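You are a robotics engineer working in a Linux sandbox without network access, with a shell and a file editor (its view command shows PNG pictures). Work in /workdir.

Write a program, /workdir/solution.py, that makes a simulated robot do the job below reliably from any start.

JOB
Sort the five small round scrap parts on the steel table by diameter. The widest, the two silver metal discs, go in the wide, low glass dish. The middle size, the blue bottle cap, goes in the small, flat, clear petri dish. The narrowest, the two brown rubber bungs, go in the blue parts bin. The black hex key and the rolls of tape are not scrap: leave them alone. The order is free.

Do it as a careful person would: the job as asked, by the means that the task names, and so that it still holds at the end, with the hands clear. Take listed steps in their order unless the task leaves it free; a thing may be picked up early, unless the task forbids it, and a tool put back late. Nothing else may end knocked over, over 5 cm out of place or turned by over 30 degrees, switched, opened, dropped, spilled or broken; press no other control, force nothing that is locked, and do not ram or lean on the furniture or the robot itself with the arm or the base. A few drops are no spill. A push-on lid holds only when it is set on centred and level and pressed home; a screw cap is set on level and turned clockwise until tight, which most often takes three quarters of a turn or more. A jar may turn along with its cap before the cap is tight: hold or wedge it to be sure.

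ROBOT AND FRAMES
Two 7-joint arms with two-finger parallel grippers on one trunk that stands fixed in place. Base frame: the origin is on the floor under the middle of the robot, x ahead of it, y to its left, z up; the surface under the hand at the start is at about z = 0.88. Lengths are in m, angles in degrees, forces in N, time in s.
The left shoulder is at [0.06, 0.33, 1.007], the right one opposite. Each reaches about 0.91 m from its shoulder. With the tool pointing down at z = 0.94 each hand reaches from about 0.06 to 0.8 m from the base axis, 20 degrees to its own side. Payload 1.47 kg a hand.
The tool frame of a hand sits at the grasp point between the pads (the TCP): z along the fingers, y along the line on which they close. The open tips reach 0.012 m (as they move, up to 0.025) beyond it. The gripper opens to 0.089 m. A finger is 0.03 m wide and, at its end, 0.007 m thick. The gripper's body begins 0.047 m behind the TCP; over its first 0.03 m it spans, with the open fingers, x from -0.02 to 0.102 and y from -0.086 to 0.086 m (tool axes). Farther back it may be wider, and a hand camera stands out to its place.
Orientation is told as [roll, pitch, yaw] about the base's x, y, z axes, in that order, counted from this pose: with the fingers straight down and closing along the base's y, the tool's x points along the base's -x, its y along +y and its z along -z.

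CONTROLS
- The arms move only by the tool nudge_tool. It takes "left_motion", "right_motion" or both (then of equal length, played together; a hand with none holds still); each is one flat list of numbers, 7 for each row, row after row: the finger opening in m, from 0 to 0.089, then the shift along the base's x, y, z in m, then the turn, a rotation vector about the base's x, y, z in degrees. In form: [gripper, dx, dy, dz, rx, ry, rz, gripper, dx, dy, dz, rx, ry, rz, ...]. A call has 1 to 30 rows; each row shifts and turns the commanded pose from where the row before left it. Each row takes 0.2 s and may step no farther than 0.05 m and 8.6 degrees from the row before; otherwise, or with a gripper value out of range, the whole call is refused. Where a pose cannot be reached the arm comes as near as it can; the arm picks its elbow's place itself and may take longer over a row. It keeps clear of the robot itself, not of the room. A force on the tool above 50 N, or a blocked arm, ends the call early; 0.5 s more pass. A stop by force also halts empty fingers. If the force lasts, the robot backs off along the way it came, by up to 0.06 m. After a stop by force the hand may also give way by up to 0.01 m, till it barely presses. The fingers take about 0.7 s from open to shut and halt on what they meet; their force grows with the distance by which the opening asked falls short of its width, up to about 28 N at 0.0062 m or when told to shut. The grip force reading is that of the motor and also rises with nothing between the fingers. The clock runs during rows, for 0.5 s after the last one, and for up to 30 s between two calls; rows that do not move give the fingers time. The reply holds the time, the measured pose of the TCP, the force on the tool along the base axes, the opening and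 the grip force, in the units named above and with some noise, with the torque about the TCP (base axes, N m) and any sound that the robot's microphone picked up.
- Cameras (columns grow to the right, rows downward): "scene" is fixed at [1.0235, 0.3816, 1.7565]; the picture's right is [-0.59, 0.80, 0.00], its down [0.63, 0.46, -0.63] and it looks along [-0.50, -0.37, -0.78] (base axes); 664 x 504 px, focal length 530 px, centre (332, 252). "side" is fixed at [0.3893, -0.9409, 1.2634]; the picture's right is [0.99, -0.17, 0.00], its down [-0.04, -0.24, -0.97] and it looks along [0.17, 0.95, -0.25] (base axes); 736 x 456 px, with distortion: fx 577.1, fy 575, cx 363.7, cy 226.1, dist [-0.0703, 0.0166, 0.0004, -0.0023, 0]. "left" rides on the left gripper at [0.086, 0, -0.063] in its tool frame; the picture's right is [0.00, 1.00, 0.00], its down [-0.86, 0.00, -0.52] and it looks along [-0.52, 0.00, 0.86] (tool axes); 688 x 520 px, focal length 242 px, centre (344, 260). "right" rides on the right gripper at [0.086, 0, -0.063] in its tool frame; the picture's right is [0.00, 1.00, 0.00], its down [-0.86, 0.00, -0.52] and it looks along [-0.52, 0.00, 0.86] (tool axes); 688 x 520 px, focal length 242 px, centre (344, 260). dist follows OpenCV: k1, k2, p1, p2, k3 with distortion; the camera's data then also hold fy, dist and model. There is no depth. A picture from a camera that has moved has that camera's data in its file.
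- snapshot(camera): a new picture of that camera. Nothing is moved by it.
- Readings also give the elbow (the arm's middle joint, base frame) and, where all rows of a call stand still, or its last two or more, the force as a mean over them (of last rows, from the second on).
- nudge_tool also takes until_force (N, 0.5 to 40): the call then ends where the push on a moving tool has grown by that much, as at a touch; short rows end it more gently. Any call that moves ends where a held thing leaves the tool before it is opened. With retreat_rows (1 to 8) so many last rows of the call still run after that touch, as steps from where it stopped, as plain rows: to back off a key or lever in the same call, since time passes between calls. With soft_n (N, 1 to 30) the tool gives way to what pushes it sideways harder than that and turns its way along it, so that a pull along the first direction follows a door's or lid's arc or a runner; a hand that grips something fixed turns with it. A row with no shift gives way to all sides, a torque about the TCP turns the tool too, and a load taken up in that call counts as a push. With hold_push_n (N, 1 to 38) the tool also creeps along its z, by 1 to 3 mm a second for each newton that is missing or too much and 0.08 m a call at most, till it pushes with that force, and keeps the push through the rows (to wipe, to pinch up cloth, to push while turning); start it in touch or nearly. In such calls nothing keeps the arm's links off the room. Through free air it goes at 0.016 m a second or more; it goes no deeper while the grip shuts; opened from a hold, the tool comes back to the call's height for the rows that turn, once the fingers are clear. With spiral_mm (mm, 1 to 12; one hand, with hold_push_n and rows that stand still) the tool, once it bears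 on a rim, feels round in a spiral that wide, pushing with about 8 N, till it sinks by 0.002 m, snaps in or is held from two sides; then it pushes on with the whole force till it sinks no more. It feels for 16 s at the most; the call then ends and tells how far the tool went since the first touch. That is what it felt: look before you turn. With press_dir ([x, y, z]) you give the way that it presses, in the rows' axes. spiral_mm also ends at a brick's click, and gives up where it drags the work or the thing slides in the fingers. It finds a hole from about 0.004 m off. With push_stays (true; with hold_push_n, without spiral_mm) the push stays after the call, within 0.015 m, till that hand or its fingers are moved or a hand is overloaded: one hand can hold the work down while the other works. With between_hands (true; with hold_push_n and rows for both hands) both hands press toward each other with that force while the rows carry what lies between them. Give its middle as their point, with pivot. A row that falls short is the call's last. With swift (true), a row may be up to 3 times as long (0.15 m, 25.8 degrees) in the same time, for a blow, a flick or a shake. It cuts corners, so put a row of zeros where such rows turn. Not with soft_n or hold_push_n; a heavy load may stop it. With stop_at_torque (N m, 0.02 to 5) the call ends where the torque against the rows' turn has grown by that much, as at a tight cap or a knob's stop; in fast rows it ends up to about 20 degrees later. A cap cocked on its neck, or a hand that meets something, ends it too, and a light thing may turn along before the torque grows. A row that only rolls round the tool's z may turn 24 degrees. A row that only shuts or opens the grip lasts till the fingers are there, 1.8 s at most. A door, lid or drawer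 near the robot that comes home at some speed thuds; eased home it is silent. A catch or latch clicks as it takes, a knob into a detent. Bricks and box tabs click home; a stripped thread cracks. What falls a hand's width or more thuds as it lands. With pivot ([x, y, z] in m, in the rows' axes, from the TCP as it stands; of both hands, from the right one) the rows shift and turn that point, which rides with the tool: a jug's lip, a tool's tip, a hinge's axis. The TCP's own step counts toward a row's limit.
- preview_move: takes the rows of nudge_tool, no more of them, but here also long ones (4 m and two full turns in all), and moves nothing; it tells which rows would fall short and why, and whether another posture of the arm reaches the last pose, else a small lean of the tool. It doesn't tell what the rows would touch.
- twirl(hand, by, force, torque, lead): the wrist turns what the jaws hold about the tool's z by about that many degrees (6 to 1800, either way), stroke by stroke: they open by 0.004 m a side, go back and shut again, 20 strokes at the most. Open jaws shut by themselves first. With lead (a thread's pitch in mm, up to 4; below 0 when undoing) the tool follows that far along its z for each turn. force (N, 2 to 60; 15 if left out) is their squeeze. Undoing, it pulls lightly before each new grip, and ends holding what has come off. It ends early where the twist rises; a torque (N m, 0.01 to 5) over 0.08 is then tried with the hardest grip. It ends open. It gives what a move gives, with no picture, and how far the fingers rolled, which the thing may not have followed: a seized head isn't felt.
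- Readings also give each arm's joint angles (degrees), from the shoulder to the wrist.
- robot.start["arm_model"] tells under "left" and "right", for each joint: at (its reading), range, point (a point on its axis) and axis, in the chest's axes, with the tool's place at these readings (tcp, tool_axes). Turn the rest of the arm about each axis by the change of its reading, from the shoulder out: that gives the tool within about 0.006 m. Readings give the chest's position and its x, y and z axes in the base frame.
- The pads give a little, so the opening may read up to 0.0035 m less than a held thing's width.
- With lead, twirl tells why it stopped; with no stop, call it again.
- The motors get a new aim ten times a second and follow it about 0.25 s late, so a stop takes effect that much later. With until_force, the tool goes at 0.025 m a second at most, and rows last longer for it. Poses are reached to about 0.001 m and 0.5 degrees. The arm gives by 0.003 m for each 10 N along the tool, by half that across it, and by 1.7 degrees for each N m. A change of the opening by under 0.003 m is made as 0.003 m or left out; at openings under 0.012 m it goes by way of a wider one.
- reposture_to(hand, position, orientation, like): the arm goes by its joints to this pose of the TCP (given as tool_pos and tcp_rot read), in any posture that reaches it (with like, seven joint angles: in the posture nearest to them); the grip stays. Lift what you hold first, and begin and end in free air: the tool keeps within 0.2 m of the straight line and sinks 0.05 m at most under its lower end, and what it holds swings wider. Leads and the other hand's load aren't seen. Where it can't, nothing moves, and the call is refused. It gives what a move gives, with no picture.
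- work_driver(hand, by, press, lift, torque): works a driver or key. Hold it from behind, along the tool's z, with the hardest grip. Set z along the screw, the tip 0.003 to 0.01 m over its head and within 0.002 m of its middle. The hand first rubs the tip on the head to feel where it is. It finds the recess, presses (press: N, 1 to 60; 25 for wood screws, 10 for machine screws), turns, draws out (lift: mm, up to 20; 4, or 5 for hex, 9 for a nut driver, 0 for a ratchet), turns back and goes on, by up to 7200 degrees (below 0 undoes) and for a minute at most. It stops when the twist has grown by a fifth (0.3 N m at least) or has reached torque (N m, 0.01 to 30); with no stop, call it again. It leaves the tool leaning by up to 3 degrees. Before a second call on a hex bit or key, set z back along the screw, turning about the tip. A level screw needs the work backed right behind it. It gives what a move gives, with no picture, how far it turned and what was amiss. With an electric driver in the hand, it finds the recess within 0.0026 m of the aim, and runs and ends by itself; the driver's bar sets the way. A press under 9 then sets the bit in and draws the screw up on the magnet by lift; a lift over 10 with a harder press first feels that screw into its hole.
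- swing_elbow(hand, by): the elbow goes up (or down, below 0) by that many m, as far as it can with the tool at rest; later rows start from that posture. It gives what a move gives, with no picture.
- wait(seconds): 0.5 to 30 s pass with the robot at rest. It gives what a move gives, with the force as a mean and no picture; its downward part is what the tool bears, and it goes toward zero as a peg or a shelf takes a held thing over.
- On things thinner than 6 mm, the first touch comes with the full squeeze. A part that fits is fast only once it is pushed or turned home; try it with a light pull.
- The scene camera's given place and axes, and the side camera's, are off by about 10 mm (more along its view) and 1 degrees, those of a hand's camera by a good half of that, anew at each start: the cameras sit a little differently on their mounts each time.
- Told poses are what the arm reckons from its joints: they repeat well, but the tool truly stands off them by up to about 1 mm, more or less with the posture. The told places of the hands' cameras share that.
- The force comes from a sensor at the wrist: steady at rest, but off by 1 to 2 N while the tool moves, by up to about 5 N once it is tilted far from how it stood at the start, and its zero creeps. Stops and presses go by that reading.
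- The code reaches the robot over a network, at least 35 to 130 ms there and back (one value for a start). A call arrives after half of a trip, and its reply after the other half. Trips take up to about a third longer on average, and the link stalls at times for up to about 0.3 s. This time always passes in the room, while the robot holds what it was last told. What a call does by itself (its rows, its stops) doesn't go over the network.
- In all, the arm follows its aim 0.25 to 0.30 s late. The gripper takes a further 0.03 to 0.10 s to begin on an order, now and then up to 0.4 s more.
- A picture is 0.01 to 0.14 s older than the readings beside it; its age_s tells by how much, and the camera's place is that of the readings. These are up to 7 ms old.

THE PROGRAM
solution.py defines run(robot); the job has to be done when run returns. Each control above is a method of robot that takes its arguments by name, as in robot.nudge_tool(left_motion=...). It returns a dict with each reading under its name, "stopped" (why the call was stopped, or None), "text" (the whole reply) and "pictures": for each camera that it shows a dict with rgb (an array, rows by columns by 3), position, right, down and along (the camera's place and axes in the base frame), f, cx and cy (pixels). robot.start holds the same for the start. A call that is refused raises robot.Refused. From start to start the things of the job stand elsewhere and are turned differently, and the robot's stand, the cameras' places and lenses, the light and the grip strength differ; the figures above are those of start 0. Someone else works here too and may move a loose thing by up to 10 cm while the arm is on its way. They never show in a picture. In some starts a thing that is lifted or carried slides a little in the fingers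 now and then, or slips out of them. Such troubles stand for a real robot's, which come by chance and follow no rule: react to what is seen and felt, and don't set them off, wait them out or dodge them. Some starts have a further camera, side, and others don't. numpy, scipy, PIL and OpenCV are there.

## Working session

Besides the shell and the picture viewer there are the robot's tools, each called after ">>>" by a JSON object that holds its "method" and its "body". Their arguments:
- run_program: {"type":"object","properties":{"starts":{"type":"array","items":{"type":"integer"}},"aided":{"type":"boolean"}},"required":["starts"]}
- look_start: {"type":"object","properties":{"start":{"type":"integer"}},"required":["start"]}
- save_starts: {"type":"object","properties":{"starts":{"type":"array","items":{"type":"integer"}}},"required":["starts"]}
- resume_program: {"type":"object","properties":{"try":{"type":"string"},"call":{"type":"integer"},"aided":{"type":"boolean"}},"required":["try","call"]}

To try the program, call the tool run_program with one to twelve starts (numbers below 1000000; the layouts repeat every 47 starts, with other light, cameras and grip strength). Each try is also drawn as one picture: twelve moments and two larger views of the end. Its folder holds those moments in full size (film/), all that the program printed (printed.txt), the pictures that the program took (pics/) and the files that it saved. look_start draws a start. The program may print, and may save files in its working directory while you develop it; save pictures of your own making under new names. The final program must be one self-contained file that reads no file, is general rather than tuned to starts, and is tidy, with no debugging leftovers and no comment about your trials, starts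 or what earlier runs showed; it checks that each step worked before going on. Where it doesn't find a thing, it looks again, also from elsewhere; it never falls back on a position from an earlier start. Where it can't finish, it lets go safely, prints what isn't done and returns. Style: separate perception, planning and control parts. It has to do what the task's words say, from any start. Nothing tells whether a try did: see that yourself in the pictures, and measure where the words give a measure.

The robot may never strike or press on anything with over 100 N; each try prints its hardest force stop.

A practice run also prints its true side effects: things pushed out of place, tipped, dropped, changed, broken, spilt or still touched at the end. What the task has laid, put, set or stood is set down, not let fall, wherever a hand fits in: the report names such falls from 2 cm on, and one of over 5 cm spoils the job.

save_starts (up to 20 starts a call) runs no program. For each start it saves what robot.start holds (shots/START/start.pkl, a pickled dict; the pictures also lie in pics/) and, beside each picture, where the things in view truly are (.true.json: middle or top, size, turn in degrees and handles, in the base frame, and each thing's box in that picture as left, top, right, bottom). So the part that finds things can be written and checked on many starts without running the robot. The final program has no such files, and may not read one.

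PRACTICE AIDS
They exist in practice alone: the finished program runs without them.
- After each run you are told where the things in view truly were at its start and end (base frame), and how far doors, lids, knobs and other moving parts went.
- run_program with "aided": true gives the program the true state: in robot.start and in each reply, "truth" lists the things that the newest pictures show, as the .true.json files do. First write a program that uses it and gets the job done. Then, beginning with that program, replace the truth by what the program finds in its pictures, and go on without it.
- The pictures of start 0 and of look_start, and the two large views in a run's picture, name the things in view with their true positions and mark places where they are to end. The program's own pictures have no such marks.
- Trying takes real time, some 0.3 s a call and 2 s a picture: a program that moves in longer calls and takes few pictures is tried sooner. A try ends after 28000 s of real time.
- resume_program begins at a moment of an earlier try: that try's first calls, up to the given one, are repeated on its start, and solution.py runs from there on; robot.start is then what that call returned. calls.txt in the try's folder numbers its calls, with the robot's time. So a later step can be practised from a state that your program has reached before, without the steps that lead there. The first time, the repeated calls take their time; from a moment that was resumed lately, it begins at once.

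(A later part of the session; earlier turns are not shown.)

```bash
cd /workdir/dev; cat src/00_base.py src/10_perception.py | head -700
```

```text
"""Sorts five round scrap parts by diameter: discs to the glass dish, cap to the petri dish, bungs to the bin.

The program has three parts. Perception fits the known shapes to the pictures, keeps the cameras
calibrated and maps the clutter. Planning finds grasps, places and collision-free routes for the
whole arm. Control moves the hands, and checks every step by sight and by feel.

Lengths are in metres and angles in radians, except in the calls to the robot.
"""
import itertools
from collections import Counter, defaultdict
from dataclasses import dataclass, field, replace
from functools import partial

import cv2
import numpy as np
from scipy import ndimage
from scipy.spatial import Delaunay, cKDTree
from scipy.spatial.transform import Rotation

# ======================================================================================
# The job, and the shapes of the things and of the robot
# ======================================================================================

TABLE = 0.88
UP = np.array([0.0, 0.0, 1.0])
SIDES = ("left", "right")
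SHOULDER = (0.06, 0.33)   # the left one
DEG = np.pi / 180

HOME = {"disc": "dish", "cap": "petri", "bung": "bin"}
COUNT = {"bin": 1, "cap": 1, "bung": 2, "dish": 1, "disc": 2, "petri": 1}

# Round things as circles (radius, height above the foot), from the foot upward.
RINGS = {
    "bung": ((0.0195, 0.0), (0.0145, 0.031)),
    "cap": ((0.0235, 0.0), (0.0235, 0.026)),
    "disc": ((0.0275, 0.0), (0.0275, 0.003), (0.024, 0.006), (0.012, 0.006), (0.012, 0.020)),
    "petri": ((0.044, 0.0), (0.044, 0.014)),
    "dish": ((0.098, 0.0), (0.100, 0.085)),
}
# The angles from the vertical at which a part's axis can come to rest.
REST_TILTS = {"bung": (0.0, 99 * DEG, np.pi), "cap": (0.0, np.pi / 2), "disc": (0.0, 132 * DEG, np.pi)}
WALL = {"petri": 0.003, "dish": 0.005, "bin": 0.005}
FLOOR = 0.004   # of the containers
BIN_HALF = np.array([0.075, 0.1175])   # the low front is at the bin's own -y
BIN_HEIGHT, BIN_LIP, BIN_POST, BIN_LEDGE = 0.125, 0.065, 0.012, 0.014


def rotation_z(angle):
    return Rotation.from_rotvec(np.multiply.outer(angle, UP)).as_matrix()


def wrap(angle):
    return (angle + np.pi) % (2 * np.pi) - np.pi


def box_distance(points, centre, half):
    excess = np.array([np.abs(p - c) - h for p, c, h in zip(np.moveaxis(points, -1, 0), centre, half)])
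    return np.sqrt(np.sum(np.maximum(excess, 0) ** 2, axis=0)) + np.minimum(excess.max(0), 0)


def chain(a, b, radius, spacing):
    """Spheres (x, y, z, radius) along a line."""
    count = int(np.linalg.norm(np.subtract(b, a)) / spacing) + 2
    return [(*point, radius) for point in np.linspace(a, b, count)]


def carry_spheres(spheres, position, rotation):
    """Spheres given in a moving frame, at each of a batch of places of that frame."""
    centres = spheres[:, :3] @ np.swapaxes(rotation, -1, -2) + position[..., None, :]
    return np.concatenate([centres, np.broadcast_to(spheres[:, 3:], centres.shape[:-1] + (1,))], -1)


def from_robot(xy):
    """How far points lie from the line between the shoulders, seen from above."""
    return np.hypot(xy[..., 0] - SHOULDER[0], np.maximum(np.abs(xy[..., 1]) - SHOULDER[1], 0))


def height_of(kind):
    return BIN_HEIGHT if kind == "bin" else RINGS[kind][-1][1]


def radius_of(kind):
    return np.hypot(*BIN_HALF) if kind == "bin" else max(radius for radius, _ in RINGS[kind])


def depth_below_centre(kind, axis_z):
    """How far a round thing reaches below its centre when its axis has this vertical component."""
    across = np.sqrt(np.maximum(1 - np.square(axis_z), 0))
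    return np.max([r * across - (h - height_of(kind) / 2) * axis_z for r, h in RINGS[kind]], axis=0)


@dataclass(eq=False)
class Thing:
    """A part or a container. `tilt` is the angle of its axis from the vertical, toward `yaw`."""
    kind: str
    xy: np.ndarray
    yaw: float = 0.0
    tilt: float = 0.0
    floor: float = TABLE

    @property
    def axis(self):
        return rotation_z(self.yaw) @ [np.sin(self.tilt), 0.0, np.cos(self.tilt)]

    @property
    def centre(self):
        depth = BIN_HEIGHT / 2 if self.kind == "bin" else depth_below_centre(self.kind, np.cos(self.tilt))
        return np.array([*self.xy, self.floor + depth])

    def local(self, points):
        """Points in the frame of the thing's foot, turned by its yaw."""
        return (points - [*self.xy, self.floor]) @ rotation_z(self.yaw)

    def inset(self, xy):
        """How far points lie within a container's walls, seen from above (below zero: outside)."""
        offset = (xy - self.xy) @ rotation_z(self.yaw)[:2, :2]
        if self.kind == "bin":
            return -box_distance(offset, (0, 0), BIN_HALF) - WALL["bin"]
        return radius_of(self.kind) - np.linalg.norm(offset, axis=-1) - WALL[self.kind]

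    def footprint_distance(self, xy):
        """How far points lie outside the thing, seen from above."""
        if self.kind in WALL:
            return -self.inset(xy) - WALL[self.kind]
        return np.linalg.norm(xy - self.xy, axis=-1) - radius_of(self.kind)

    def near(self, other, shift, turn):
        return bool(np.linalg.norm(self.xy - other.xy) < shift and abs(wrap(self.yaw - other.yaw)) < turn)

    def resembles(self, other):
        return self.kind == other.kind and self.tilt == other.tilt and self.near(other, 0.006, 10 * DEG)

    def contents(self, things):
        return [thing for thing in things if thing.kind in HOME and self.inset(thing.xy) > 0]

    def distance(self, points):
        """Distance from points to a part's body or to a container's walls."""
        p, height = self.local(points), height_of(self.kind)
        if self.kind == "bin":
            (w, l), t = BIN_HALF, WALL["bin"] / 2
            p[..., 0] = np.abs(p[..., 0])
            walls = (((w - t, 0, 0), (t, l, height)),
                     ((0, l - t, 0), (w, t, height)),
                     ((0, t - l, 0), (w, t, BIN_LIP)),
                     ((w, t - l, 0), (BIN_POST, t, height)),
                     ((0, l - BIN_LEDGE / 2, height - 0.015), (w, BIN_LEDGE / 2, 0.008)))
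            return np.min([box_distance(p, centre, half) for centre, half in walls], axis=0)
        radial, radius = np.linalg.norm(p[..., :2], axis=-1), radius_of(self.kind)
        if self.kind in WALL:
            half = WALL[self.kind] / 2
            return box_distance(np.stack([radial, p[..., 2]], -1), (radius - half, 0), (half, height))
        if self.tilt:
            return np.linalg.norm(points - self.centre, axis=-1) - np.hypot(radius, height / 2)
        return box_distance(np.stack([radial, p[..., 2]], -1), (0, 0), (radius, height))

    def contains(self, points):
        """Which points lie well inside the body or the walls."""
        inside = (points[..., 2] < self.floor + height_of(self.kind)) & (self.footprint_distance(points[..., :2]) < 0)
        inside[inside] = self.distance(points[inside]) < -0.0012
        return inside


OPEN = 0.089
FINGER_HALF_WIDTH = 0.015
CAMERA_MOUNT = np.array([0.086, 0.0, -0.063])
CAMERA_ALONG = np.array([-0.52, 0.0, 0.854])


def finger_swing(gap):
    """Angle of the fingers' parallel links from the tool's axis."""
    return np.arcsin((0.0355 - (OPEN - gap) / 2) / 0.055)


def tip_reach(gap):
    """How far the fingertips stand beyond the TCP."""
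    return 0.055 * np.cos(finger_swing(gap)) - 0.030


def hand_spheres(gap):
    """The gripper with its camera as spheres in the tool frame."""
    tip, swing = tip_reach(gap), finger_swing(gap) + 27.4 * DEG
    spheres = [(0.093, 0, -0.084, 0.021), (0, 0, -0.082, 0.027), (0, 0, -0.108, 0.032), (0, 0, -0.135, 0.037),
               (0, 0, -0.165, 0.041), *chain((0.04, 0, -0.12), (0.072, 0, -0.098), 0.009, 0.02)]
    for s in (-1, 1):
        root = (0, s * (gap / 2 + 0.012), tip - 0.047)
        knuckle = (0, s * (0.035 + 0.047 * np.sin(swing)), -0.091 + 0.047 * np.cos(swing))
        for x, back in itertools.product((-0.0105, 0, 0.0105), (0.005, 0.014, 0.024, 0.034)):
            radius = 0.005 if back < 0.02 else 0.0065
            spheres.append((x, s * (gap / 2 + radius - 0.0005), tip - back, radius))
        spheres += [(x, *root[1:], 0.012) for x in (-0.005, 0.005)]
        spheres += chain(root, knuckle, 0.010, 0.02)[1:] + chain(knuckle, (0, s * 0.035, -0.091), 0.010, 0.02)[1:-1]
        spheres += [(0, s * 0.022, -0.082, 0.027), (0, s * 0.02, -0.108, 0.032), (0, s * 0.043, -0.17, 0.014)]
        spheres += [(-0.046, s * 0.007, z, 0.014) for z in (-0.094, -0.112)]
        for x in (-1, 1):
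            spheres += chain((x * 0.011, s * 0.039, -0.058), (x * 0.023, s * 0.034, -0.14), 0.013, 0.021)
            spheres.append((x * 0.011, s * 0.014, -0.058, 0.013))
    return np.array(spheres)


# The left arm's links as capsules (joint that moves it, ends, radius), from the shoulder with all
# joints at zero. The right arm is its mirror image.
LINKS = (
    (1, (0, 0, 0), (0, -0.075, 0), 0.050), (1, (0, -0.075, 0), (0, -0.07, 0.11), 0.047),
    (1, (0, -0.07, 0.11), (0, 0, 0.11), 0.047), (1, (0, 0, 0.11), (0, 0, 0.19), 0.045),
    (2, (0, 0, 0.19), (0.0525, -0.028, 0.293), 0.045), (2, (0.0525, -0.028, 0.293), (0.0525, 0.068, 0.293), 0.044),
    (3, (0.0525, 0.068, 0.293), (-0.025, 0.06, 0.408), 0.043), (3, (-0.025, 0.06, 0.408), (-0.025, 0, 0.408), 0.045),
    (3, (0.03, 0.05, 0.33), (-0.025, 0, 0.408), 0.040), (3, (-0.025, 0, 0.408), (-0.025, 0, 0.51), 0.043),
    (4, (-0.025, 0, 0.51), (-0.025, 0.048, 0.58), 0.039), (4, (-0.025, 0.048, 0.58), (-0.025, 0.05, 0.6355), 0.041),
    (4, (-0.025, 0, 0.51), (-0.025, 0.02, 0.6355), 0.038),
    (5, (-0.025, -0.022, 0.6355), (-0.101, -0.003, 0.615), 0.042),
    (5, (-0.025, -0.022, 0.6355), (-0.101, -0.003, 0.68), 0.041), (5, (-0.101, 0, 0.615), (-0.101, 0, 0.71), 0.041),
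)


# ======================================================================================
# Perception
# ======================================================================================

COLOUR = {"bung": "orange", "cap": "blue", "bin": "blue"}
# The circles of each round thing that show as edges, and how many samples each one gets.
EDGE_RINGS = {
    "bung": ((0.0196, 0.001, 24), (0.0143, 0.031, 20)),
    "cap": ((0.0238, 0.001, 24), (0.0233, 0.026, 24)),
    "disc": ((0.0277, 0.002, 28), (0.0238, 0.0075, 16), (0.0117, 0.0205, 8)),
    "petri": ((0.0434, 0.013, 40), (0.0434, 0.001, 7)),
    "dish": ((0.0975, 0.0084, 40), (0.0994, 0.085, 40)),
}
SHAPE_ERROR = {"bung": 0.0005, "cap": 0.0005, "disc": 0.0007, "petri": 0.0008, "dish": 0.0015, "bin": 0.0015}
PASS = {"bung": 0.50, "cap": 0.52, "disc": 0.48, "petri": 0.33, "dish": 0.38, "bin": 0.54}   # a match that says nothing
WORKSPACE = np.array([[-0.16, -1.08], [1.2, 1.08]])
# How far a camera may be off its told place and aim, along and about its own axes.
HAND_CAMERA_ERROR = np.array([0.004, 0.004, 0.007, 0.35 * DEG, 0.35 * DEG, 0.35 * DEG])


def may_stand_at(xy, radius):
    """Whether a thing of this radius may stand at these places: about within reach, and neither in nor behind the robot."""
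    behind = (xy[..., 0] < SHOULDER[0]) & (np.abs(xy[..., 1]) < SHOULDER[1] + 0.15)
    inside = np.all((xy > WORKSPACE[0]) & (xy < WORKSPACE[1]), -1)
    return inside & ~behind & (from_robot(xy) > 0.08 + radius) & (from_robot(xy) < 1.05)


def ramp(value, low, high):
    return np.clip((value - low) / (high - low), 0, 1)


def sample(image, pixels):
    """The image at pixels, given as their columns and their rows; zero outside of it."""
    columns, rows = (np.asarray(p, np.float32).reshape(-1, p.shape[-1]) for p in pixels)
    values = [cv2.remap(image, columns[i:i + 30000], rows[i:i + 30000], cv2.INTER_LINEAR)
              for i in range(0, len(rows), 30000)]
    return np.concatenate(values).reshape(pixels[0].shape + image.shape[2:])


@dataclass(eq=False)
class Camera:
    """Where a picture was taken from. The rows of `axes` are its right, down and along."""
    name: str
    eye: np.ndarray
    axes: np.ndarray
    matrix: np.ndarray
    distortion: np.ndarray
    correction: np.ndarray = field(default_factory=lambda: np.zeros(6))

    @classmethod
    def of(cls, name, picture):
        matrix = np.array([[picture["f"], 0, picture["cx"] - 0.5],
                           [0, picture.get("fy", picture["f"]), picture["cy"] - 0.5], [0, 0, 1]])
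        axes = Rotation.from_matrix([picture["right"], picture["down"], picture["along"]]).as_matrix()
        return cls(name, np.array(picture["position"]), axes, matrix, np.array(picture.get("dist", np.zeros(5))))

    def corrected(self, correction):
        """The camera with this small shift and turn, in its own frame, from its told place."""
        change = correction - self.correction
        return replace(self, eye=self.eye + change[:3] @ self.axes, correction=correction,
                       axes=Rotation.from_rotvec(change[3:]).as_matrix() @ self.axes)

    def project(self, points, offsets=None):
        """The columns and rows of points, or of all the offsets from each point."""
        local = (self.axes @ (points - self.eye).T).astype(np.float32)
        if offsets is not None:
            local = local[..., None] + (self.axes @ offsets.T).astype(np.float32)[:, None]
        x, y = local[:2] / np.maximum(local[2], 1e-3)
        if self.distortion.any():
            k1, k2, p1, p2, k3 = self.distortion.tolist()
            square = np.minimum(x * x + y * y, 1.5)
            scale = 1 + square * (k1 + square * (k2 + square * k3)) + 2 * p1 * y + 2 * p2 * x
            x, y = x * scale + p2 * square, y * scale + p1 * square
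        (fx, _, cx), (_, fy, cy), _ = self.matrix.tolist()
        return fx * x + cx, fy * y + cy

    def rays(self, pixels):
        """Unit directions through pixels."""
        flat = cv2.undistortPoints(np.stack(pixels, -1).reshape(-1, 1, 2), self.matrix, self.distortion)[:, 0]
        rays = np.column_stack([flat, np.ones(len(flat))]) @ self.axes
        return (rays / np.linalg.norm(rays, axis=1, keepdims=True)).reshape(pixels[0].shape + (3,))

    def on_level(self, rays, level):
        """Where rays meet a level plane; those that don't end far away."""
        return self.eye[:2] + rays[..., :2] * ((level - self.eye[2]) / np.minimum(rays[..., 2:], -1e-3))

    def pixel_size(self, point):
        return np.linalg.norm(point - self.eye) / self.matrix[0, 0]


def edge_field(image):
    """Each pixel's edge as a vector at twice the angle of its normal, about 1 long where it is clear."""
    image = cv2.GaussianBlur(image, (0, 0), 0.6)
    gx, gy = (cv2.Scharr(image, cv2.CV_32F, *order, scale=1 / 32) for order in ((1, 0), (0, 1)))
    channels = np.ones((1, 3), np.float32)
    xx, yy, xy = (cv2.GaussianBlur(cv2.transform(product, channels), (0, 0), 0.8)
                  for product in (gx * gx, gy * gy, gx * gy))
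    energy = xx + yy
    grain = np.exp(cv2.GaussianBlur(np.log(energy + 0.1), (0, 0), 8))
    scale = np.sqrt(energy * cv2.GaussianBlur(energy, (0, 0), 2.5)) + 1.5 * grain
    return np.dstack([(xx - yy) / scale, 2 * xy / scale])
< truncated lines 317-441 >
...contains(way).any(1) for blocker in blockers], axis=0)
        return seen

    def edge_match(self, kind, centres, strokes, coarse=False):
        """How well the picture's edges run along the strokes, drawn round each of the centres."""
        (x0, y0), (x1, y1) = (self.camera.project(centres, strokes[:, end]) for end in (0, 1))
        scale, dx, dy = 0.25 if coarse else 0.5, x1 - x0, y1 - y0
        edges = sample(self.edges[coarse], (scale * (x0 + x1), scale * (y0 + y1)))
        along = edges[..., 0] * (dy * dy - dx * dx) - 2 * edges[..., 1] * dx * dy
        if kind == "petri":   # its rim is a line with the same table on both sides, unlike the outline of a solid
            inner, outer = (sample(self.smooth, self.camera.project(centres, size * strokes.mean(1))) for size in (0.85, 1.2))
            along *= 0.3 + 0.7 * ramp(np.max(np.abs(inner - outer) / (inner + outer + 50), axis=-1), 0.08, 0.03)
        return np.mean(along / (dx * dx + dy * dy + 1e-6), 1)

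    def colour_match(self, kind, centres, points):
        """How well the colours suit a thing whose outline has these points round each of the centres."""
        def ring(scale):
            return self.camera.project(centres, scale * points)

        def share(image, pixels):
            seen = sample(self.open, pixels)
            return np.sum(sample(image, pixels) * seen, 1) / (np.sum(seen, 1) + 0.03 * seen.shape[1])

        if kind in COLOUR:
            colour, around = self.colours[COLOUR[kind]], ring(2.0)
            washed_out = 0.75 * ramp(share(self.glare, around), 0.3, 0.7) * (kind in HOME)
            inside = np.maximum(ramp(share(colour, ring(0.6)), 0.25, 0.6), washed_out)
            return inside * ramp(share(colour, around), 0.8, 0.45)
        if kind == "disc":
            rim = points[np.linalg.norm(points, axis=1) > 0.0245]
            around = share(self.tinted, self.camera.project(centres, 1.3 * rim)) if len(rim) else 1.0
            return ramp(share(self.tinted, ring(0.6)), 0.9, 0.65) * ramp(around, 0.6, 0.35)
        return ramp(np.maximum(share(self.tinted, ring(0.85)), share(self.tinted, ring(1.2))), 0.7, 0.4)

    def fit(self, thing, reach, blockers):
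        """The thing where it matches best within reach. From near by, a large one may look a little off its size."""
        thing, step, radius = replace(thing), self.camera.pixel_size(thing.centre), radius_of(thing.kind)
        coarse, scale = bool(step < SHAPE_ERROR[thing.kind]), 1.0
        step *= 1 + coarse
        turning = thing.kind == "bin" or 0 < thing.tilt < np.pi
        stages = (max(step, reach / 18), reach, 0.025), (step / 2, 2 * step, 0.012), (step / 6, step / 2, 0.005)
        for step, reach, growth in stages:
            strokes = outline(thing, self.camera.eye)
            seen = self.sees(thing.centre + strokes.mean(1), blockers + [thing] * (thing.kind == "bin"))
            if seen.mean() < 0.2:
                return Sighting(self.camera, thing, 0.0, 0.0)
            steps = step * np.arange(-round(reach / step), round(reach / step) + 1)
            centres = thing.centre + np.stack(np.meshgrid(steps, steps, 0), -1).reshape(-1, 3)
            turns = steps[np.abs(steps) < 0.011] / radius if turning else [0.0]
            scales = scale + growth * np.array([0, -1, 1]) if coarse and radius > 0.05 else [1.0]
            variants = list(itertools.product(turns, scales))
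            matches = np.array([self.edge_match(thing.kind, centres, scale * strokes[seen] @ rotation_z(turn).T, coarse)
                                for turn, scale in variants])
            matches *= 0.05 + 0.95 * self.colour_match(thing.kind, centres, strokes[seen].mean(1))
            variant, shift = np.unravel_index(matches.argmax(), matches.shape)
            turn, scale = variants[variant]
            thing.xy, thing.yaw = centres[shift, :2], thing.yaw + turn
        return Sighting(self.camera, thing, float(matches.max()), seen.mean())

    def scan(self, kind, poses, count):
        """The things of a kind, each in one of the (yaw, tilt) poses, that the picture suggests most."""
        pixels = self.pixel_grid({"bin": 6, "dish": 3}.get(kind, 2))
        xy = self.camera.on_level(self.camera.rays(pixels), TABLE + height_of(kind) / 2)
        possible = may_stand_at(xy, radius_of(kind))
        if kind in COLOUR:
            possible &= sample(self.colours[COLOUR[kind]], pixels) > 0.3
        xy, found = xy[possible], []
        if not len(xy):
            return found
        scores = np.zeros((len(poses), len(xy)))
        for score, pose in zip(scores, poses):
            thing = Thing(kind, np.zeros(2), *pose)
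            centres, strokes = np.insert(xy, 2, thing.centre[2], 1), outline(thing)
            if kind == "bin":
                pixels = self.camera.project(centres, strokes[::3].mean(1))
                score += np.mean((sample(self.colours["blue"], pixels) - 0.4) * sample(self.open, pixels), 1)
            else:
                best = np.argsort(-self.edge_match(kind, centres, strokes[::3]))[:1500]
                score[best] = self.edge_match(kind, centres[best], strokes) - 0.04 * bool(thing.tilt)
                score[best] *= self.colour_match(kind, centres[best], strokes[::2].mean(1))
        best = scores.max(0)
        while len(found) < count and best.max() > 0.1:
            index = best.argmax()
            found.append(Thing(kind, xy[index], *poses[scores[:, index].argmax()]))
            best[np.linalg.norm(xy - xy[index], axis=1) < min(radius_of(kind) + 0.01, 0.05)] = 0
        return found


class Calibration:
    """The cameras' errors of place and aim, found by making all sightings of each resting thing agree."""

    def __init__(self, names):
        self.slots = {name: slice(6 * i, 6 * i + 6) for i, name in enumerate(names)}
        self.errors = np.concatenate([HAND_CAMERA_ERROR * (1 if name in SIDES else 2) for name in names])
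        self.corrections, self.covariance = np.zeros(len(self.errors)), np.diag(self.errors ** 2)
        self.tracks = []   # each holds the sightings of one thing at one place

    def corrected(self, camera):
        return camera.corrected(self.corrections[self.slots[camera.name]])

    def doubt(self, camera, thing):
        """How far off on the table this camera may still see the thing."""
        by_camera, by_place, _ = Sighting(camera, thing).equations()
        shift, slot = np.linalg.pinv(by_place) @ by_camera, self.slots[camera.name]
        return np.sqrt(np.trace(shift @ self.covariance[slot, slot] @ shift.T))

    def adjust(self):
        tracks, size = [track for track in self.tracks if len(track) > 1], len(self.errors)
        sightings = [(index, sighting) for index, track in enumerate(tracks) for sighting in track]
        rows, targets = np.zeros((len(sightings), 2, size + 2 * len(tracks))), np.zeros((len(sightings), 2))
        for row, target, (index, sighting) in zip(rows, targets, sightings):
            place = slice(size + 2 * index, size + 2 * index + 2)
            row[:, self.slots[sighting.camera.name]], row[:, place], target[:] = sighting.equations()
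        prior = np.diag(np.concatenate([self.errors ** -2, np.full(2 * len(tracks), 1e-6)]))
        weights = np.ones(len(sightings))
        for scale in (8, 4, 3, 2, 1.5, 1.5, 1.5):
            weighted = (rows * weights[:, None, None]).reshape(-1, len(prior)).T
            covariance = np.linalg.inv(prior + weighted @ rows.reshape(-1, len(prior)))
            solution = covariance @ weighted @ targets.ravel()
            weights = 1 / (1 + np.sum((rows @ solution - targets) ** 2, axis=1) / scale ** 2)
        self.corrections, self.covariance = solution[:size], covariance[:size, :size]

    def locate(self, sightings, earlier, error):
        """The place that suits the sightings best, and an earlier estimate with that error."""
        rows, targets = [], []
        for sighting in sightings:
            by_camera, by_place, target = sighting.equations()
            rows.append(by_place)
            targets.append(target - by_camera @ self.corrections[self.slots[sighting.camera.name]])
        rows, targets = np.array([*rows, np.eye(2) / error]), np.array([*targets, earlier / error])
        weights = np.ones((len(rows), 1))
        for _ in range(4):
            xy = np.linalg.lstsq((rows * weights[..., None]).reshape(-1, 2), (targets * weights).ravel(), rcond=None)[0]
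            weights = (1 + np.sum((rows @ xy - targets) ** 2, axis=1, keepdims=True) / 9) ** -0.5
        return xy


class Clutter:
    """Everything on the table that is not part of the job, as heights over a grid.

    A cell of space counts as filled where it looks colourful from nearly all sides. A cell of the
    table counts as covered by something flat where it looks dark from nearly all sides.
    """
    CELL, LEVELS, HEADROOM = 0.008, 62, 0.12

    def __init__(self):
        self.origin = np.array([*WORKSPACE[0], TABLE])
        self.cells = np.stack(np.meshgrid(*(np.arange(*span, self.CELL) for span in WORKSPACE.T), indexing="ij"), -1)
        self.levels = np.arange(0.008, 0.36, 0.012)
        self.votes = {}   # for each standpoint of a camera
        self.heights = np.zeros(self.cells.shape[:2], np.float32)
        self.shrinkage = 0
        self.distances = np.ones((2, 2, 2), np.float32)

    def vote(self, view, things):
        """For each cell of space, and last of the table: 1 if it looks filled, -1 if it looks free, else 0."""
        known = np.zeros(view.open.shape, np.uint8)
        for thing in things:
            if thing.kind in COLOUR or thing.kind in HOME:
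                pixels = np.stack(view.camera.project(thing.centre + outline(thing).mean(1)), 1)
                cv2.fillConvexPoly(known, cv2.convexHull(np.clip(pixels, -2000, 2000).round().astype(np.int32)), 1)
        usable = (view.open > 0.9) & (cv2.dilate(known, np.ones((7, 7))) == 0)
        size = 2 * int(0.012 / view.camera.pixel_size(things[0].centre)) + 3
        closed = cv2.morphologyEx(view.brightness, cv2.MORPH_CLOSE, np.ones((size, size)))
        dark = cv2.dilate((view.brightness < 0.84 * closed).astype(np.float32), np.ones((size // 2 | 1,) * 2))
        chroma = cv2.dilate(np.maximum(view.chroma, 0.25 * view.colours["blue"]), np.ones((3, 3)))
        filled = usable * ((chroma > 0.21).astype(np.float32) - (chroma < 0.13))
        table = np.insert(self.cells.reshape(-1, 2), 2, TABLE, 1)
        space = sample(filled, view.camera.project(table, np.outer(self.levels, UP)))
        flat = sample((usable & (filled < 1)) * (2 * dark - 1), view.camera.project(table, 0.004 * UP[None]))
        return np.hstack([space, flat]).round().astype(np.int8).reshape(*self.cells.shape[:2], -1)

    def update(self, views, things):
        for view in views:
            standpoint = (view.camera.name, *np.round(view.camera.eye / 0.1) * (view.camera.name in SIDES))
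            vote = self.vote(view, things)
            self.votes[standpoint] = np.where(vote, vote, self.votes.get(standpoint, vote))
        votes = np.array(list(self.votes.values()))
        ayes, noes = np.sum(votes > 0, 0), np.sum(votes < 0, 0)
        filled = (ayes >= 3 + 4 * noes) | ((ayes >= 2) & (noes == 0) & (len(votes) < 5))
        labels = ndimage.label(ndimage.binary_opening(filled[..., :-1], np.ones((2, 2, 1))))[0]
        heights = np.max(((labels > 0) & (np.bincount(labels.ravel()) > 40)[labels]) * (self.levels + 0.008), axis=2)
        heights = np.maximum(heights, ndimage.grey_closing((heights + self.HEADROOM) * (heights > 0.15), 15))
        flat = (ayes >= 2 + noes)[..., -1]
        broad = ndimage.binary_opening(ndimage.binary_closing(flat, np.ones((3, 3))), np.ones((5, 5)))
        self.heights = np.max([heights, 0.024 * broad, 0.006 * flat], axis=0).astype(np.float32)
        for thing in things:
            self.heights[thing.footprint_distance(self.cells) < 0.008] = 0
        self.measure()

    def measure(self):
        heights = ndimage.grey_erosion(self.heights, 2 * self.shrinkage + 1)
        free = heights[..., None] <= np.arange(self.LEVELS) * self.CELL
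        self.distances = (ndimage.distance_transform_edt(free) - 0.5).astype(np.float32) * self.CELL

    def shrink(self, cells):
        """The map errs on the large side; this takes so many cells off all round for the distances."""
        if cells != self.shrinkage:
            self.shrinkage = cells
            self.measure()

    def distance(self, points):
        return ndimage.map_coordinates(self.distances, ((points - self.origin) / self.CELL).T, order=1, mode="nearest")

    def contains(self, points):
        cells = np.clip((points[..., :2] - self.origin[:2]) / self.CELL + 0.5, 0, np.subtract(self.heights.shape, 1))
        return points[..., 2] - TABLE < self.heights[cells[..., 0].astype(int), cells[..., 1].astype(int)] - 0.01


@dataclass(eq=False)
class Claim:
    """The idea that a thing is at some place, with what each picture says to it."""
    thing: Thing
    sightings: list
    prior: float

    @property
    def evidence(self):
        return sum(sighting.evidence for sighting in self.sightings)

    @property
    def belief(self):
        return self.prior + self.evidence

    @property
    def doubtful(self):
        weight = sum(sighting.weight for sighting in self.sightings)
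        return weight > 0.3 and self.evidence < 0.15 * weight

    @property
    def support(self):
        return [sighting for sighting in self.sightings if sighting.evidence > 0.04 * sighting.weight > 0.01]

    def clashes(self, other):
        """Whether both would stand in the same place, or rest on the same spot of a picture."""
        if (self.thing.kind in HOME) != (other.thing.kind in HOME):
            return False
        pairs = [(a.thing, b.thing) for a in self.support for b in other.support if a.camera is b.camera]
        limit = 0.6 * (radius_of(self.thing.kind) + radius_of(other.thing.kind))
        return any(np.linalg.norm(a.xy - b.xy) < limit for a, b in pairs + [(self.thing, other.thing)])


def poses_of(kind):
    """The (yaw, tilt) poses in which a thing may rest, as far as they look different."""
    if kind == "bin":
        return [(yaw, 0.0) for yaw in np.arange(0, np.pi, 8 * DEG)]
    return [(yaw, tilt) for tilt in REST_TILTS.get(kind, (0.0,))
            for yaw in (np.arange(0, np.pi if kind == "cap" else 2 * np.pi, 30 * DEG) if 0 < tilt < np.pi else (0.0,))]


class World:
    """What is known of the things on the table."""

    def __init__(self, pictures):
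        self.whites = {name: white_of(picture["rgb"]) for name, picture in pictures.items()}
        self.calibration = Calibration(list(pictures))
        self.clutter = Clutter()
        self.tracks = {}      # each known thing, with its sightings since it last moved
        self.trust = {}       # in each known thing's being where it is
        self.held = []        # the kinds of the parts in the hands
```

```bash
cd /workdir/dev; sed -n 100,232p src/10_perception.py
```

```text
    energy = xx + yy
    grain = np.exp(cv2.GaussianBlur(np.log(energy + 0.1), (0, 0), 8))
    scale = np.sqrt(energy * cv2.GaussianBlur(energy, (0, 0), 2.5)) + 1.5 * grain
    return np.dstack([(xx - yy) / scale, 2 * xy / scale])


def bin_edges():
    """The bin's edges in its own frame, as short strokes."""
    (w, l), h, post = BIN_HALF - 0.001, BIN_HEIGHT, BIN_HALF[0] - BIN_POST
    half = [((w, -l, h), (w, l, h)), ((w, l, h), (0, l, h)), ((w, -l, 0), (w, l, 0)), ((w, l, 0), (0, l, 0)),
            ((w, -l, 0), (0, -l, 0)), ((w, l, 0), (w, l, h)), ((w, -l, 0), (w, -l, h)),
            ((post, -l, BIN_LIP), (0, -l, BIN_LIP)), ((post, -l, BIN_LIP), (post, -l, h))]
    lines = [np.linspace(a, b, int(np.linalg.norm(np.subtract(a, b)) / 0.016) + 2) for a, b in half]
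    strokes = np.concatenate([np.stack([line[:-1], line[1:]], 1) for line in lines])
    return np.concatenate([strokes, strokes * [-1, 1, 1]])


def outline(thing, eye=None):
    """A thing's edges as short strokes from its centre; of solid parts only those that face the eye."""
    if thing.kind == "bin":
        return (bin_edges() - BIN_HEIGHT / 2 * UP) @ rotation_z(thing.yaw).T
    frame = Rotation.from_euler("ZY", [thing.yaw, thing.tilt]).as_matrix()
    middle, strokes = height_of(thing.kind) / 2, []
    for radius, height, count in EDGE_RINGS[thing.kind]:
        angles = 2 * np.pi * np.arange(count)[:, None] / count + [-0.04, 0.04]
        strokes.append(np.stack([radius * np.cos(angles), radius * np.sin(angles),
                                 np.full(angles.shape, height - middle)], -1))
    if thing.kind in COLOUR and eye is not None:
        (foot, _), (top, height) = RINGS[thing.kind]
        x, y, z = (eye - thing.centre) @ frame
        girth = foot + (top - foot) * (z + middle) / height
        strokes = [ring[(end * z > middle) | (ring[:, 0, :2] @ (x, y) > girth * np.hypot(*ring[0, 0, :2]))]
                   for ring, end in zip(strokes, (-1, 1))]
        if np.hypot(x, y) > abs(girth):
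            for angle in np.arctan2(y, x) + np.arccos(girth / np.hypot(x, y)) * np.array([-1, 1]):
                way = np.array([np.cos(angle), np.sin(angle), 0])
                line = np.linspace(foot * way - middle * UP, top * way + middle * UP, 6)
                strokes.append(np.stack([line[:-1], line[1:]], 1))
    return np.concatenate(strokes) @ frame.T


@dataclass(eq=False)
class Sighting:
    """A thing as it fits one picture: how well it matches, and the share of it that shows."""
    camera: Camera
    thing: Thing
    match: float = 0.0
    share: float = 1.0
    shaded: bool = False   # then a poor match says next to nothing

    @property
    def closeness(self):
        return ramp(self.camera.pixel_size(self.thing.centre), 0.002, 0.001) * (self.camera.name in SIDES)

    @property
    def weight(self):
        """How much the sighting tells: most when the thing is seen whole, from above and from near by."""
        ray = self.camera.eye - self.thing.centre
        steepness = ramp(ray[2] / np.linalg.norm(ray), 0.1, 0.6)
        wholeness = ramp(self.share, 0.25, 0.65 if self.thing.kind in WALL else 0.85)
        return wholeness * steepness * (1 + 1.5 * self.closeness)

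    @property
    def evidence(self):
        """What speaks for the thing's being there (below zero: against)."""
        excess = self.match - PASS[self.thing.kind] + 0.05 * self.closeness
        return self.weight * (max(excess + 0.1, -0.03) if self.shaded else max(excess, -0.3))

    @property
    def error(self):
        return (0.4 * self.camera.pixel_size(self.thing.centre) + SHAPE_ERROR[self.thing.kind]) / max(self.share, 0.1)

    def equations(self):
        """A, B and c, such that A @ correction + B @ xy - c is the sighting's miss in standard deviations."""
        local = self.camera.axes @ (self.thing.centre - self.camera.eye)
        across = np.linalg.svd(local[None])[2][1:] / self.error
        by_camera, by_place = np.hstack([-across, np.cross(local, across)]), across @ self.camera.axes[:, :2]
        return by_camera, by_place, by_camera @ self.camera.correction + by_place @ self.thing.xy


def white_of(rgb):
    """The camera's colour cast, given that most of the room is grey."""
    pixels = rgb.reshape(-1, 3)[::7].astype(np.float32)
    pixels = pixels[(pixels.mean(1) > 0.5 * pixels.mean()) & (pixels.max(1) < 245)]
    return np.median(pixels / pixels.mean(1, keepdims=True), axis=0)


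class View:
    """One picture, made ready for finding things in it."""

    def __init__(self, camera, rgb, white, body):
        self.camera = camera
        self.open = self.beside(body, rgb.shape[:2])
        image = rgb.astype(np.float32) / white
        self.edges = [edge_field(image) * self.open[..., None], edge_field(cv2.pyrDown(image))]
        self.smooth = cv2.GaussianBlur(image, (0, 0), 0.8)
        red, green, blue = channels = cv2.split(self.smooth)
        self.brightness = np.max(channels, 0) + 25
        bluish, reddish = (blue - np.maximum(red, green)) / self.brightness, (red - np.maximum(blue, green)) / self.brightness
        self.colours = {"blue": ramp(bluish, 0.06, 0.15)}
        # In the shadow of the bin a bung shows only as a dark, warm patch among the blue.
        shadow = ramp(cv2.blur(self.colours["blue"], (81, 81)), 0.3, 0.5) * ramp(self.brightness, 110, 85)
        self.colours["orange"] = np.maximum(ramp(reddish, 0.10, 0.20), shadow * ramp(reddish, -0.03, 0.04))
        self.chroma = np.ptp(channels, axis=0) / self.brightness
        self.tinted = np.maximum(ramp(self.chroma, 0.18, 0.28), self.colours["blue"])
        self.glare = ramp(cv2.GaussianBlur(rgb.max(2), (0, 0), 0.8).astype(np.float32), 235, 250)

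    def pixel_grid(self, step, shape=None):
        rows, columns = (np.arange((step - 1) / 2, size, step) for size in shape or self.open.shape)
        return np.meshgrid(columns, rows)

    def beside(self, body, shape):
        """The mask of the pixels that the robot's own body leaves open."""
        offsets = body[:, :3] - self.camera.eye
        distances = np.linalg.norm(offsets, axis=1)
        sines = (body[:, 3] + 0.002) / distances + 0.015
        ahead = (sines < 0.7) & (offsets @ self.camera.axes[2] > 0)
        cosines = self.camera.rays(self.pixel_grid(4, shape)) @ (offsets / distances[:, None])[ahead].T
        free = (cosines < np.sqrt(1 - sines[ahead] ** 2)).all(-1)
        return cv2.resize(free.astype(np.float32), shape[::-1])

    def sees(self, points, blockers):
        """Which points are in the picture and hidden neither by the robot nor by the blockers."""
        seen = sample(self.open, self.camera.project(points)) > 0.9
        rays = self.camera.eye - points[seen]
        distances = np.linalg.norm(rays, axis=1, keepdims=True)
        lengths = np.arange(0.012, np.clip(distances.min(initial=1) - 0.03, 0.02, 0.45), 0.0025)
        way = points[seen, None] + (rays / distances)[:, None] * lengths[:, None]
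        seen[seen] = ~np.any([blocker.contains(way).any(1) for blocker in blockers], axis=0)
        return seen

    def edge_match(self, kind, centres, strokes, coarse=False):
        """How well the picture's edges run along the strokes, drawn round each of the centres."""
```

```bash
cd /workdir/dev; sed -n 470,642p src/10_perception.py; cat t2.py; ls ../runs
```

```text
def poses_of(kind):
    """The (yaw, tilt) poses in which a thing may rest, as far as they look different."""
    if kind == "bin":
        return [(yaw, 0.0) for yaw in np.arange(0, np.pi, 8 * DEG)]
    return [(yaw, tilt) for tilt in REST_TILTS.get(kind, (0.0,))
            for yaw in (np.arange(0, np.pi if kind == "cap" else 2 * np.pi, 30 * DEG) if 0 < tilt < np.pi else (0.0,))]


class World:
    """What is known of the things on the table."""

    def __init__(self, pictures):
        self.whites = {name: white_of(picture["rgb"]) for name, picture in pictures.items()}
        self.calibration = Calibration(list(pictures))
        self.clutter = Clutter()
        self.tracks = {}      # each known thing, with its sightings since it last moved
        self.trust = {}       # in each known thing's being where it is
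        self.held = []        # the kinds of the parts in the hands
        self.touched = set()  # the kinds of the parts that the fingers have been at, and may have tipped over
        self.dismissed = []   # things that a close look didn't bear out
        self.lost = []        # things as they were when last seen or felt
        self.visited = []     # places where things have surely been

    @property
    def things(self):
        return list(self.tracks)

    def of_kind(self, kind):
        return [thing for thing in self.tracks if thing.kind == kind]

    def missing(self, kinds):
        return [kind for kind in kinds if len(self.of_kind(kind)) + self.held.count(kind) < COUNT[kind]]

    def at_home(self, part):
        return any(container.inset(part.xy) > 0 for container in self.of_kind(HOME[part.kind]))

    def area(self):
        """Points on the table, spanning the part of it where the job stands."""
        places = np.array(self.visited or [WORKSPACE.mean(0)])
        return (places[:, None] + 0.02 * np.array([(1, 0), (0, 1), (-1, 0), (0, -1)])).reshape(-1, 2)

    def middle(self):
        return np.append((self.area().min(0) + self.area().max(0)) / 2, TABLE)

    def places_to_search(self, kinds):
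        """Where missing things may be: where they were lost, in the containers, and then all round."""
        grid = self.middle()[:2] + 0.22 * np.array(list(itertools.product(range(-2, 3), repeat=2)))
        gaps = cKDTree(self.area()).query(grid)[0]
        places = [thing.xy for thing in self.lost[::-1] if thing.kind in kinds]
        places += [thing.xy for thing in self.things if thing.kind in WALL and set(kinds) & set(HOME)]
        places += [grid[i] for i in np.argsort(gaps) if gaps[i] < 0.22 and may_stand_at(grid[i], 0.12)]
        chosen = []
        for xy in places:
            if all(np.linalg.norm(xy - other) > 0.1 for other in chosen):
                chosen.append(xy)
        return chosen

    def expect(self, thing):
        """Takes a thing to be at its place, to be borne out by the next pictures."""
        self.tracks[thing], self.trust[thing] = [], 0.3
        self.calibration.tracks.append(self.tracks[thing])

    def expect_moved(self, box, shift, turn):
        for part in box.contents(self.things):
            part.xy, part.yaw = box.xy + shift + rotation_z(turn)[:2, :2] @ (part.xy - box.xy), part.yaw + turn
            self.expect(part)
        box.xy, box.yaw = box.xy + shift, box.yaw + turn
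        self.expect(box)

    def forget(self, thing):
        self.lost.append(replace(thing))
        self.tracks.pop(thing, None)

    def dismiss(self, thing):
        self.dismissed.append(replace(thing))
        self.forget(thing)

    def observe(self, pictures, body, held):
        """Brings everything up to date with new pictures, and returns the things that they confirm."""
        self.held = held
        views = [View(self.calibration.corrected(Camera.of(name, picture)), picture["rgb"], self.whites[name], body)
                 for name, picture in pictures.items()]
        for _ in range(1 if self.tracks else 2):
            confirmed = self.adopt(self.choose(self.claims(views), len(views) > 1))
            for view in views:
                view.camera = self.calibration.corrected(view.camera)
        if len(views) > 1 and self.tracks:
            self.clutter.update(views, self.things)
        return confirmed

    def sight(self, view, thing, reach):
        boxes = self.of_kind("bin") if thing.kind != "bin" else []
        sighting = view.fit(thing, reach, [self.clutter] + boxes)
        sighting.shaded = thing in self.tracks and any(box.inset(thing.xy) > 0 for box in boxes)
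        return sighting

    def claim(self, views, thing, prior):
        reaches = [min(0.008 + 2 * self.calibration.doubt(view.camera, thing), 0.06) for view in views]
        return Claim(thing, [self.sight(view, thing, reach) for view, reach in zip(views, reaches)], prior)

    def claims(self, views):
        """Checks the known things, and searches the pictures for those that are missing or in doubt."""
        claims = [self.claim(views, thing, self.trust[thing]) for thing in self.things]
        for kind in COUNT:
            doubted = [claim.thing for claim in claims if claim.thing.kind == kind and claim.doubtful]
            anywhere = len(views) > 1 or self.missing([kind])
            upright_only = kind == "disc" and not (self.tracks and (doubted or self.missing([kind])))
            for view in views if anywhere or doubted else ():
                for thing in view.scan(kind, poses_of(kind)[:1 if upright_only else None], COUNT[kind] + 2):
                    if anywhere or any(np.linalg.norm(thing.xy - other.xy) < 0.17 for other in doubted):
                        claims += self.new_claims(views, view, thing, claims)
        return claims

    def new_claims(self, views, view, thing, claims):
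        """Claims for a thing that one view suggests, unless it fits badly or is claimed already."""
        if thing.kind in HOME and any(box.kind in WALL and box.inset(thing.xy) > 0 for box in self.things):
            thing.floor += FLOOR
        new = []
        for turn in (0.0, np.pi) if thing.kind == "bin" else (0.0,):
            sighting = self.sight(view, replace(thing, yaw=thing.yaw + turn), 0.035 if thing.kind == "bin" else 0.008)
            known = [other for claim in claims for other in claim.sightings if other.camera is view.camera]
            if sighting.evidence > 0 and not any(sighting.thing.resembles(other.thing) for other in known):
                new.append(self.claim(views, sighting.thing, -self.unlikeliness(sighting.thing)))
        return new

    def unlikeliness(self, thing):
        """How much evidence it takes to believe in a thing at a new place."""
        refuted = sum(other.kind == thing.kind and np.linalg.norm(other.xy - thing.xy) < 0.02 for other in self.dismissed)
        reversed_bin = thing.kind == "bin" and any(np.cos(box.yaw - thing.yaw) < 0 for box in self.of_kind("bin"))
        out_of_the_way = not 0.2 < from_robot(thing.xy) < 0.92
        tipped = bool(thing.tilt) * (0.15 if thing.kind in self.touched else 0.4)
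        return 0.15 * (1 + reversed_bin + out_of_the_way) + tipped + 0.4 * refuted

    def choose(self, claims, overview):
        """The most credible claims that can hold together. One picture alone drops no thing without a substitute."""
        chosen = []
        for claim in sorted(claims, key=lambda claim: -claim.belief):
            kind = claim.thing.kind
            room = COUNT[kind] - self.held.count(kind) - sum(other.thing.kind == kind for other in chosen)
            credible = claim.belief > 0 or (claim.thing in self.tracks and not overview)
            if credible and room > 0 and not any(claim.clashes(other) for other in chosen):
                chosen.append(claim)
        return chosen

    def adopt(self, claims):
        """Makes the claims the known things, and returns those that are confirmed."""
        gone = [thing for thing in self.things if all(claim.thing is not thing for claim in claims)]
        for thing in gone:
            self.forget(thing)
        for claim in claims:
            if claim.thing not in self.tracks:
                former = min((thing for thing in gone if thing.kind == claim.thing.kind),
                             key=lambda thing: np.linalg.norm(thing.xy - claim.thing.xy), default=None)
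                if former:
                    gone.remove(former)
                    vars(former).update(vars(claim.thing))
                    claim.thing = former
                self.expect(claim.thing)
            best_look = max(claim.prior, claim.evidence - 0.15)   # seeing the same again adds nothing
            self.trust[claim.thing] = np.clip(min(claim.belief, best_look), 0.1, 0.6)
        confirmed = [claim for claim in claims if claim.evidence > 0.08 and claim.support]
        errors = [0.002 if self.tracks[claim.thing] else 0.02 for claim in confirmed]
        for claim in confirmed:
            self.tracks[claim.thing] += claim.support
        self.calibration.adjust()
        for claim, error in zip(confirmed, errors):
            thing = claim.thing
            thing.xy = self.calibration.locate(claim.support, thing.xy, error)
            thing.yaw += np.average([0.0] + [wrap(sighting.thing.yaw - thing.yaw) for sighting in claim.support],
                                    weights=[error ** -2] + [sighting.error ** -2 for sighting in claim.support])
            if claim.evidence > 0.4:
                self.visited.append(thing.xy)
        return [claim.thing for claim in confirmed]
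from p4 import *
for n in ('012_start17','012_start31'):
    L,st=readlog('/workdir/runs/%s/log.pkl'%n); replay(n,L,st,upto=12)
for s in (15,17,19,31,49):
    st=load(s); replay('s%d'%s,[(c,p,st,truth(s)) for c,p in st['pictures'].items()],st)
003_start0
004_start0
005_start0
006_start0
006_start6
007_start14
008_start1
008_start10
008_start11
008_start12
008_start13
008_start2
008_start3
008_start4
008_start5
008_start7
008_start8
008_start9
009_start15
009_start16
009_start17
009_start18
009_start19
009_start4
010_start17
010_start18
010_start19
010_start20
010_start21
010_start22
010_start23
010_start24
011_start17
011_start21
011_start23
011_start24
011_start25
011_start26
011_start27
011_start28
011_start29
011_start30
012_start0
012_start1
012_start17
012_start2
012_start28
012_start3
012_start31
012_start32
012_start33
012_start34
013_start31
013_start48
013_start5
013_start6
013_start62
013_start65
013_start78
013_start9
014_start10
014_start11
014_start12
014_start13
014_start14
014_start49
014_start65
014_start66
014_start7
014_start8
```

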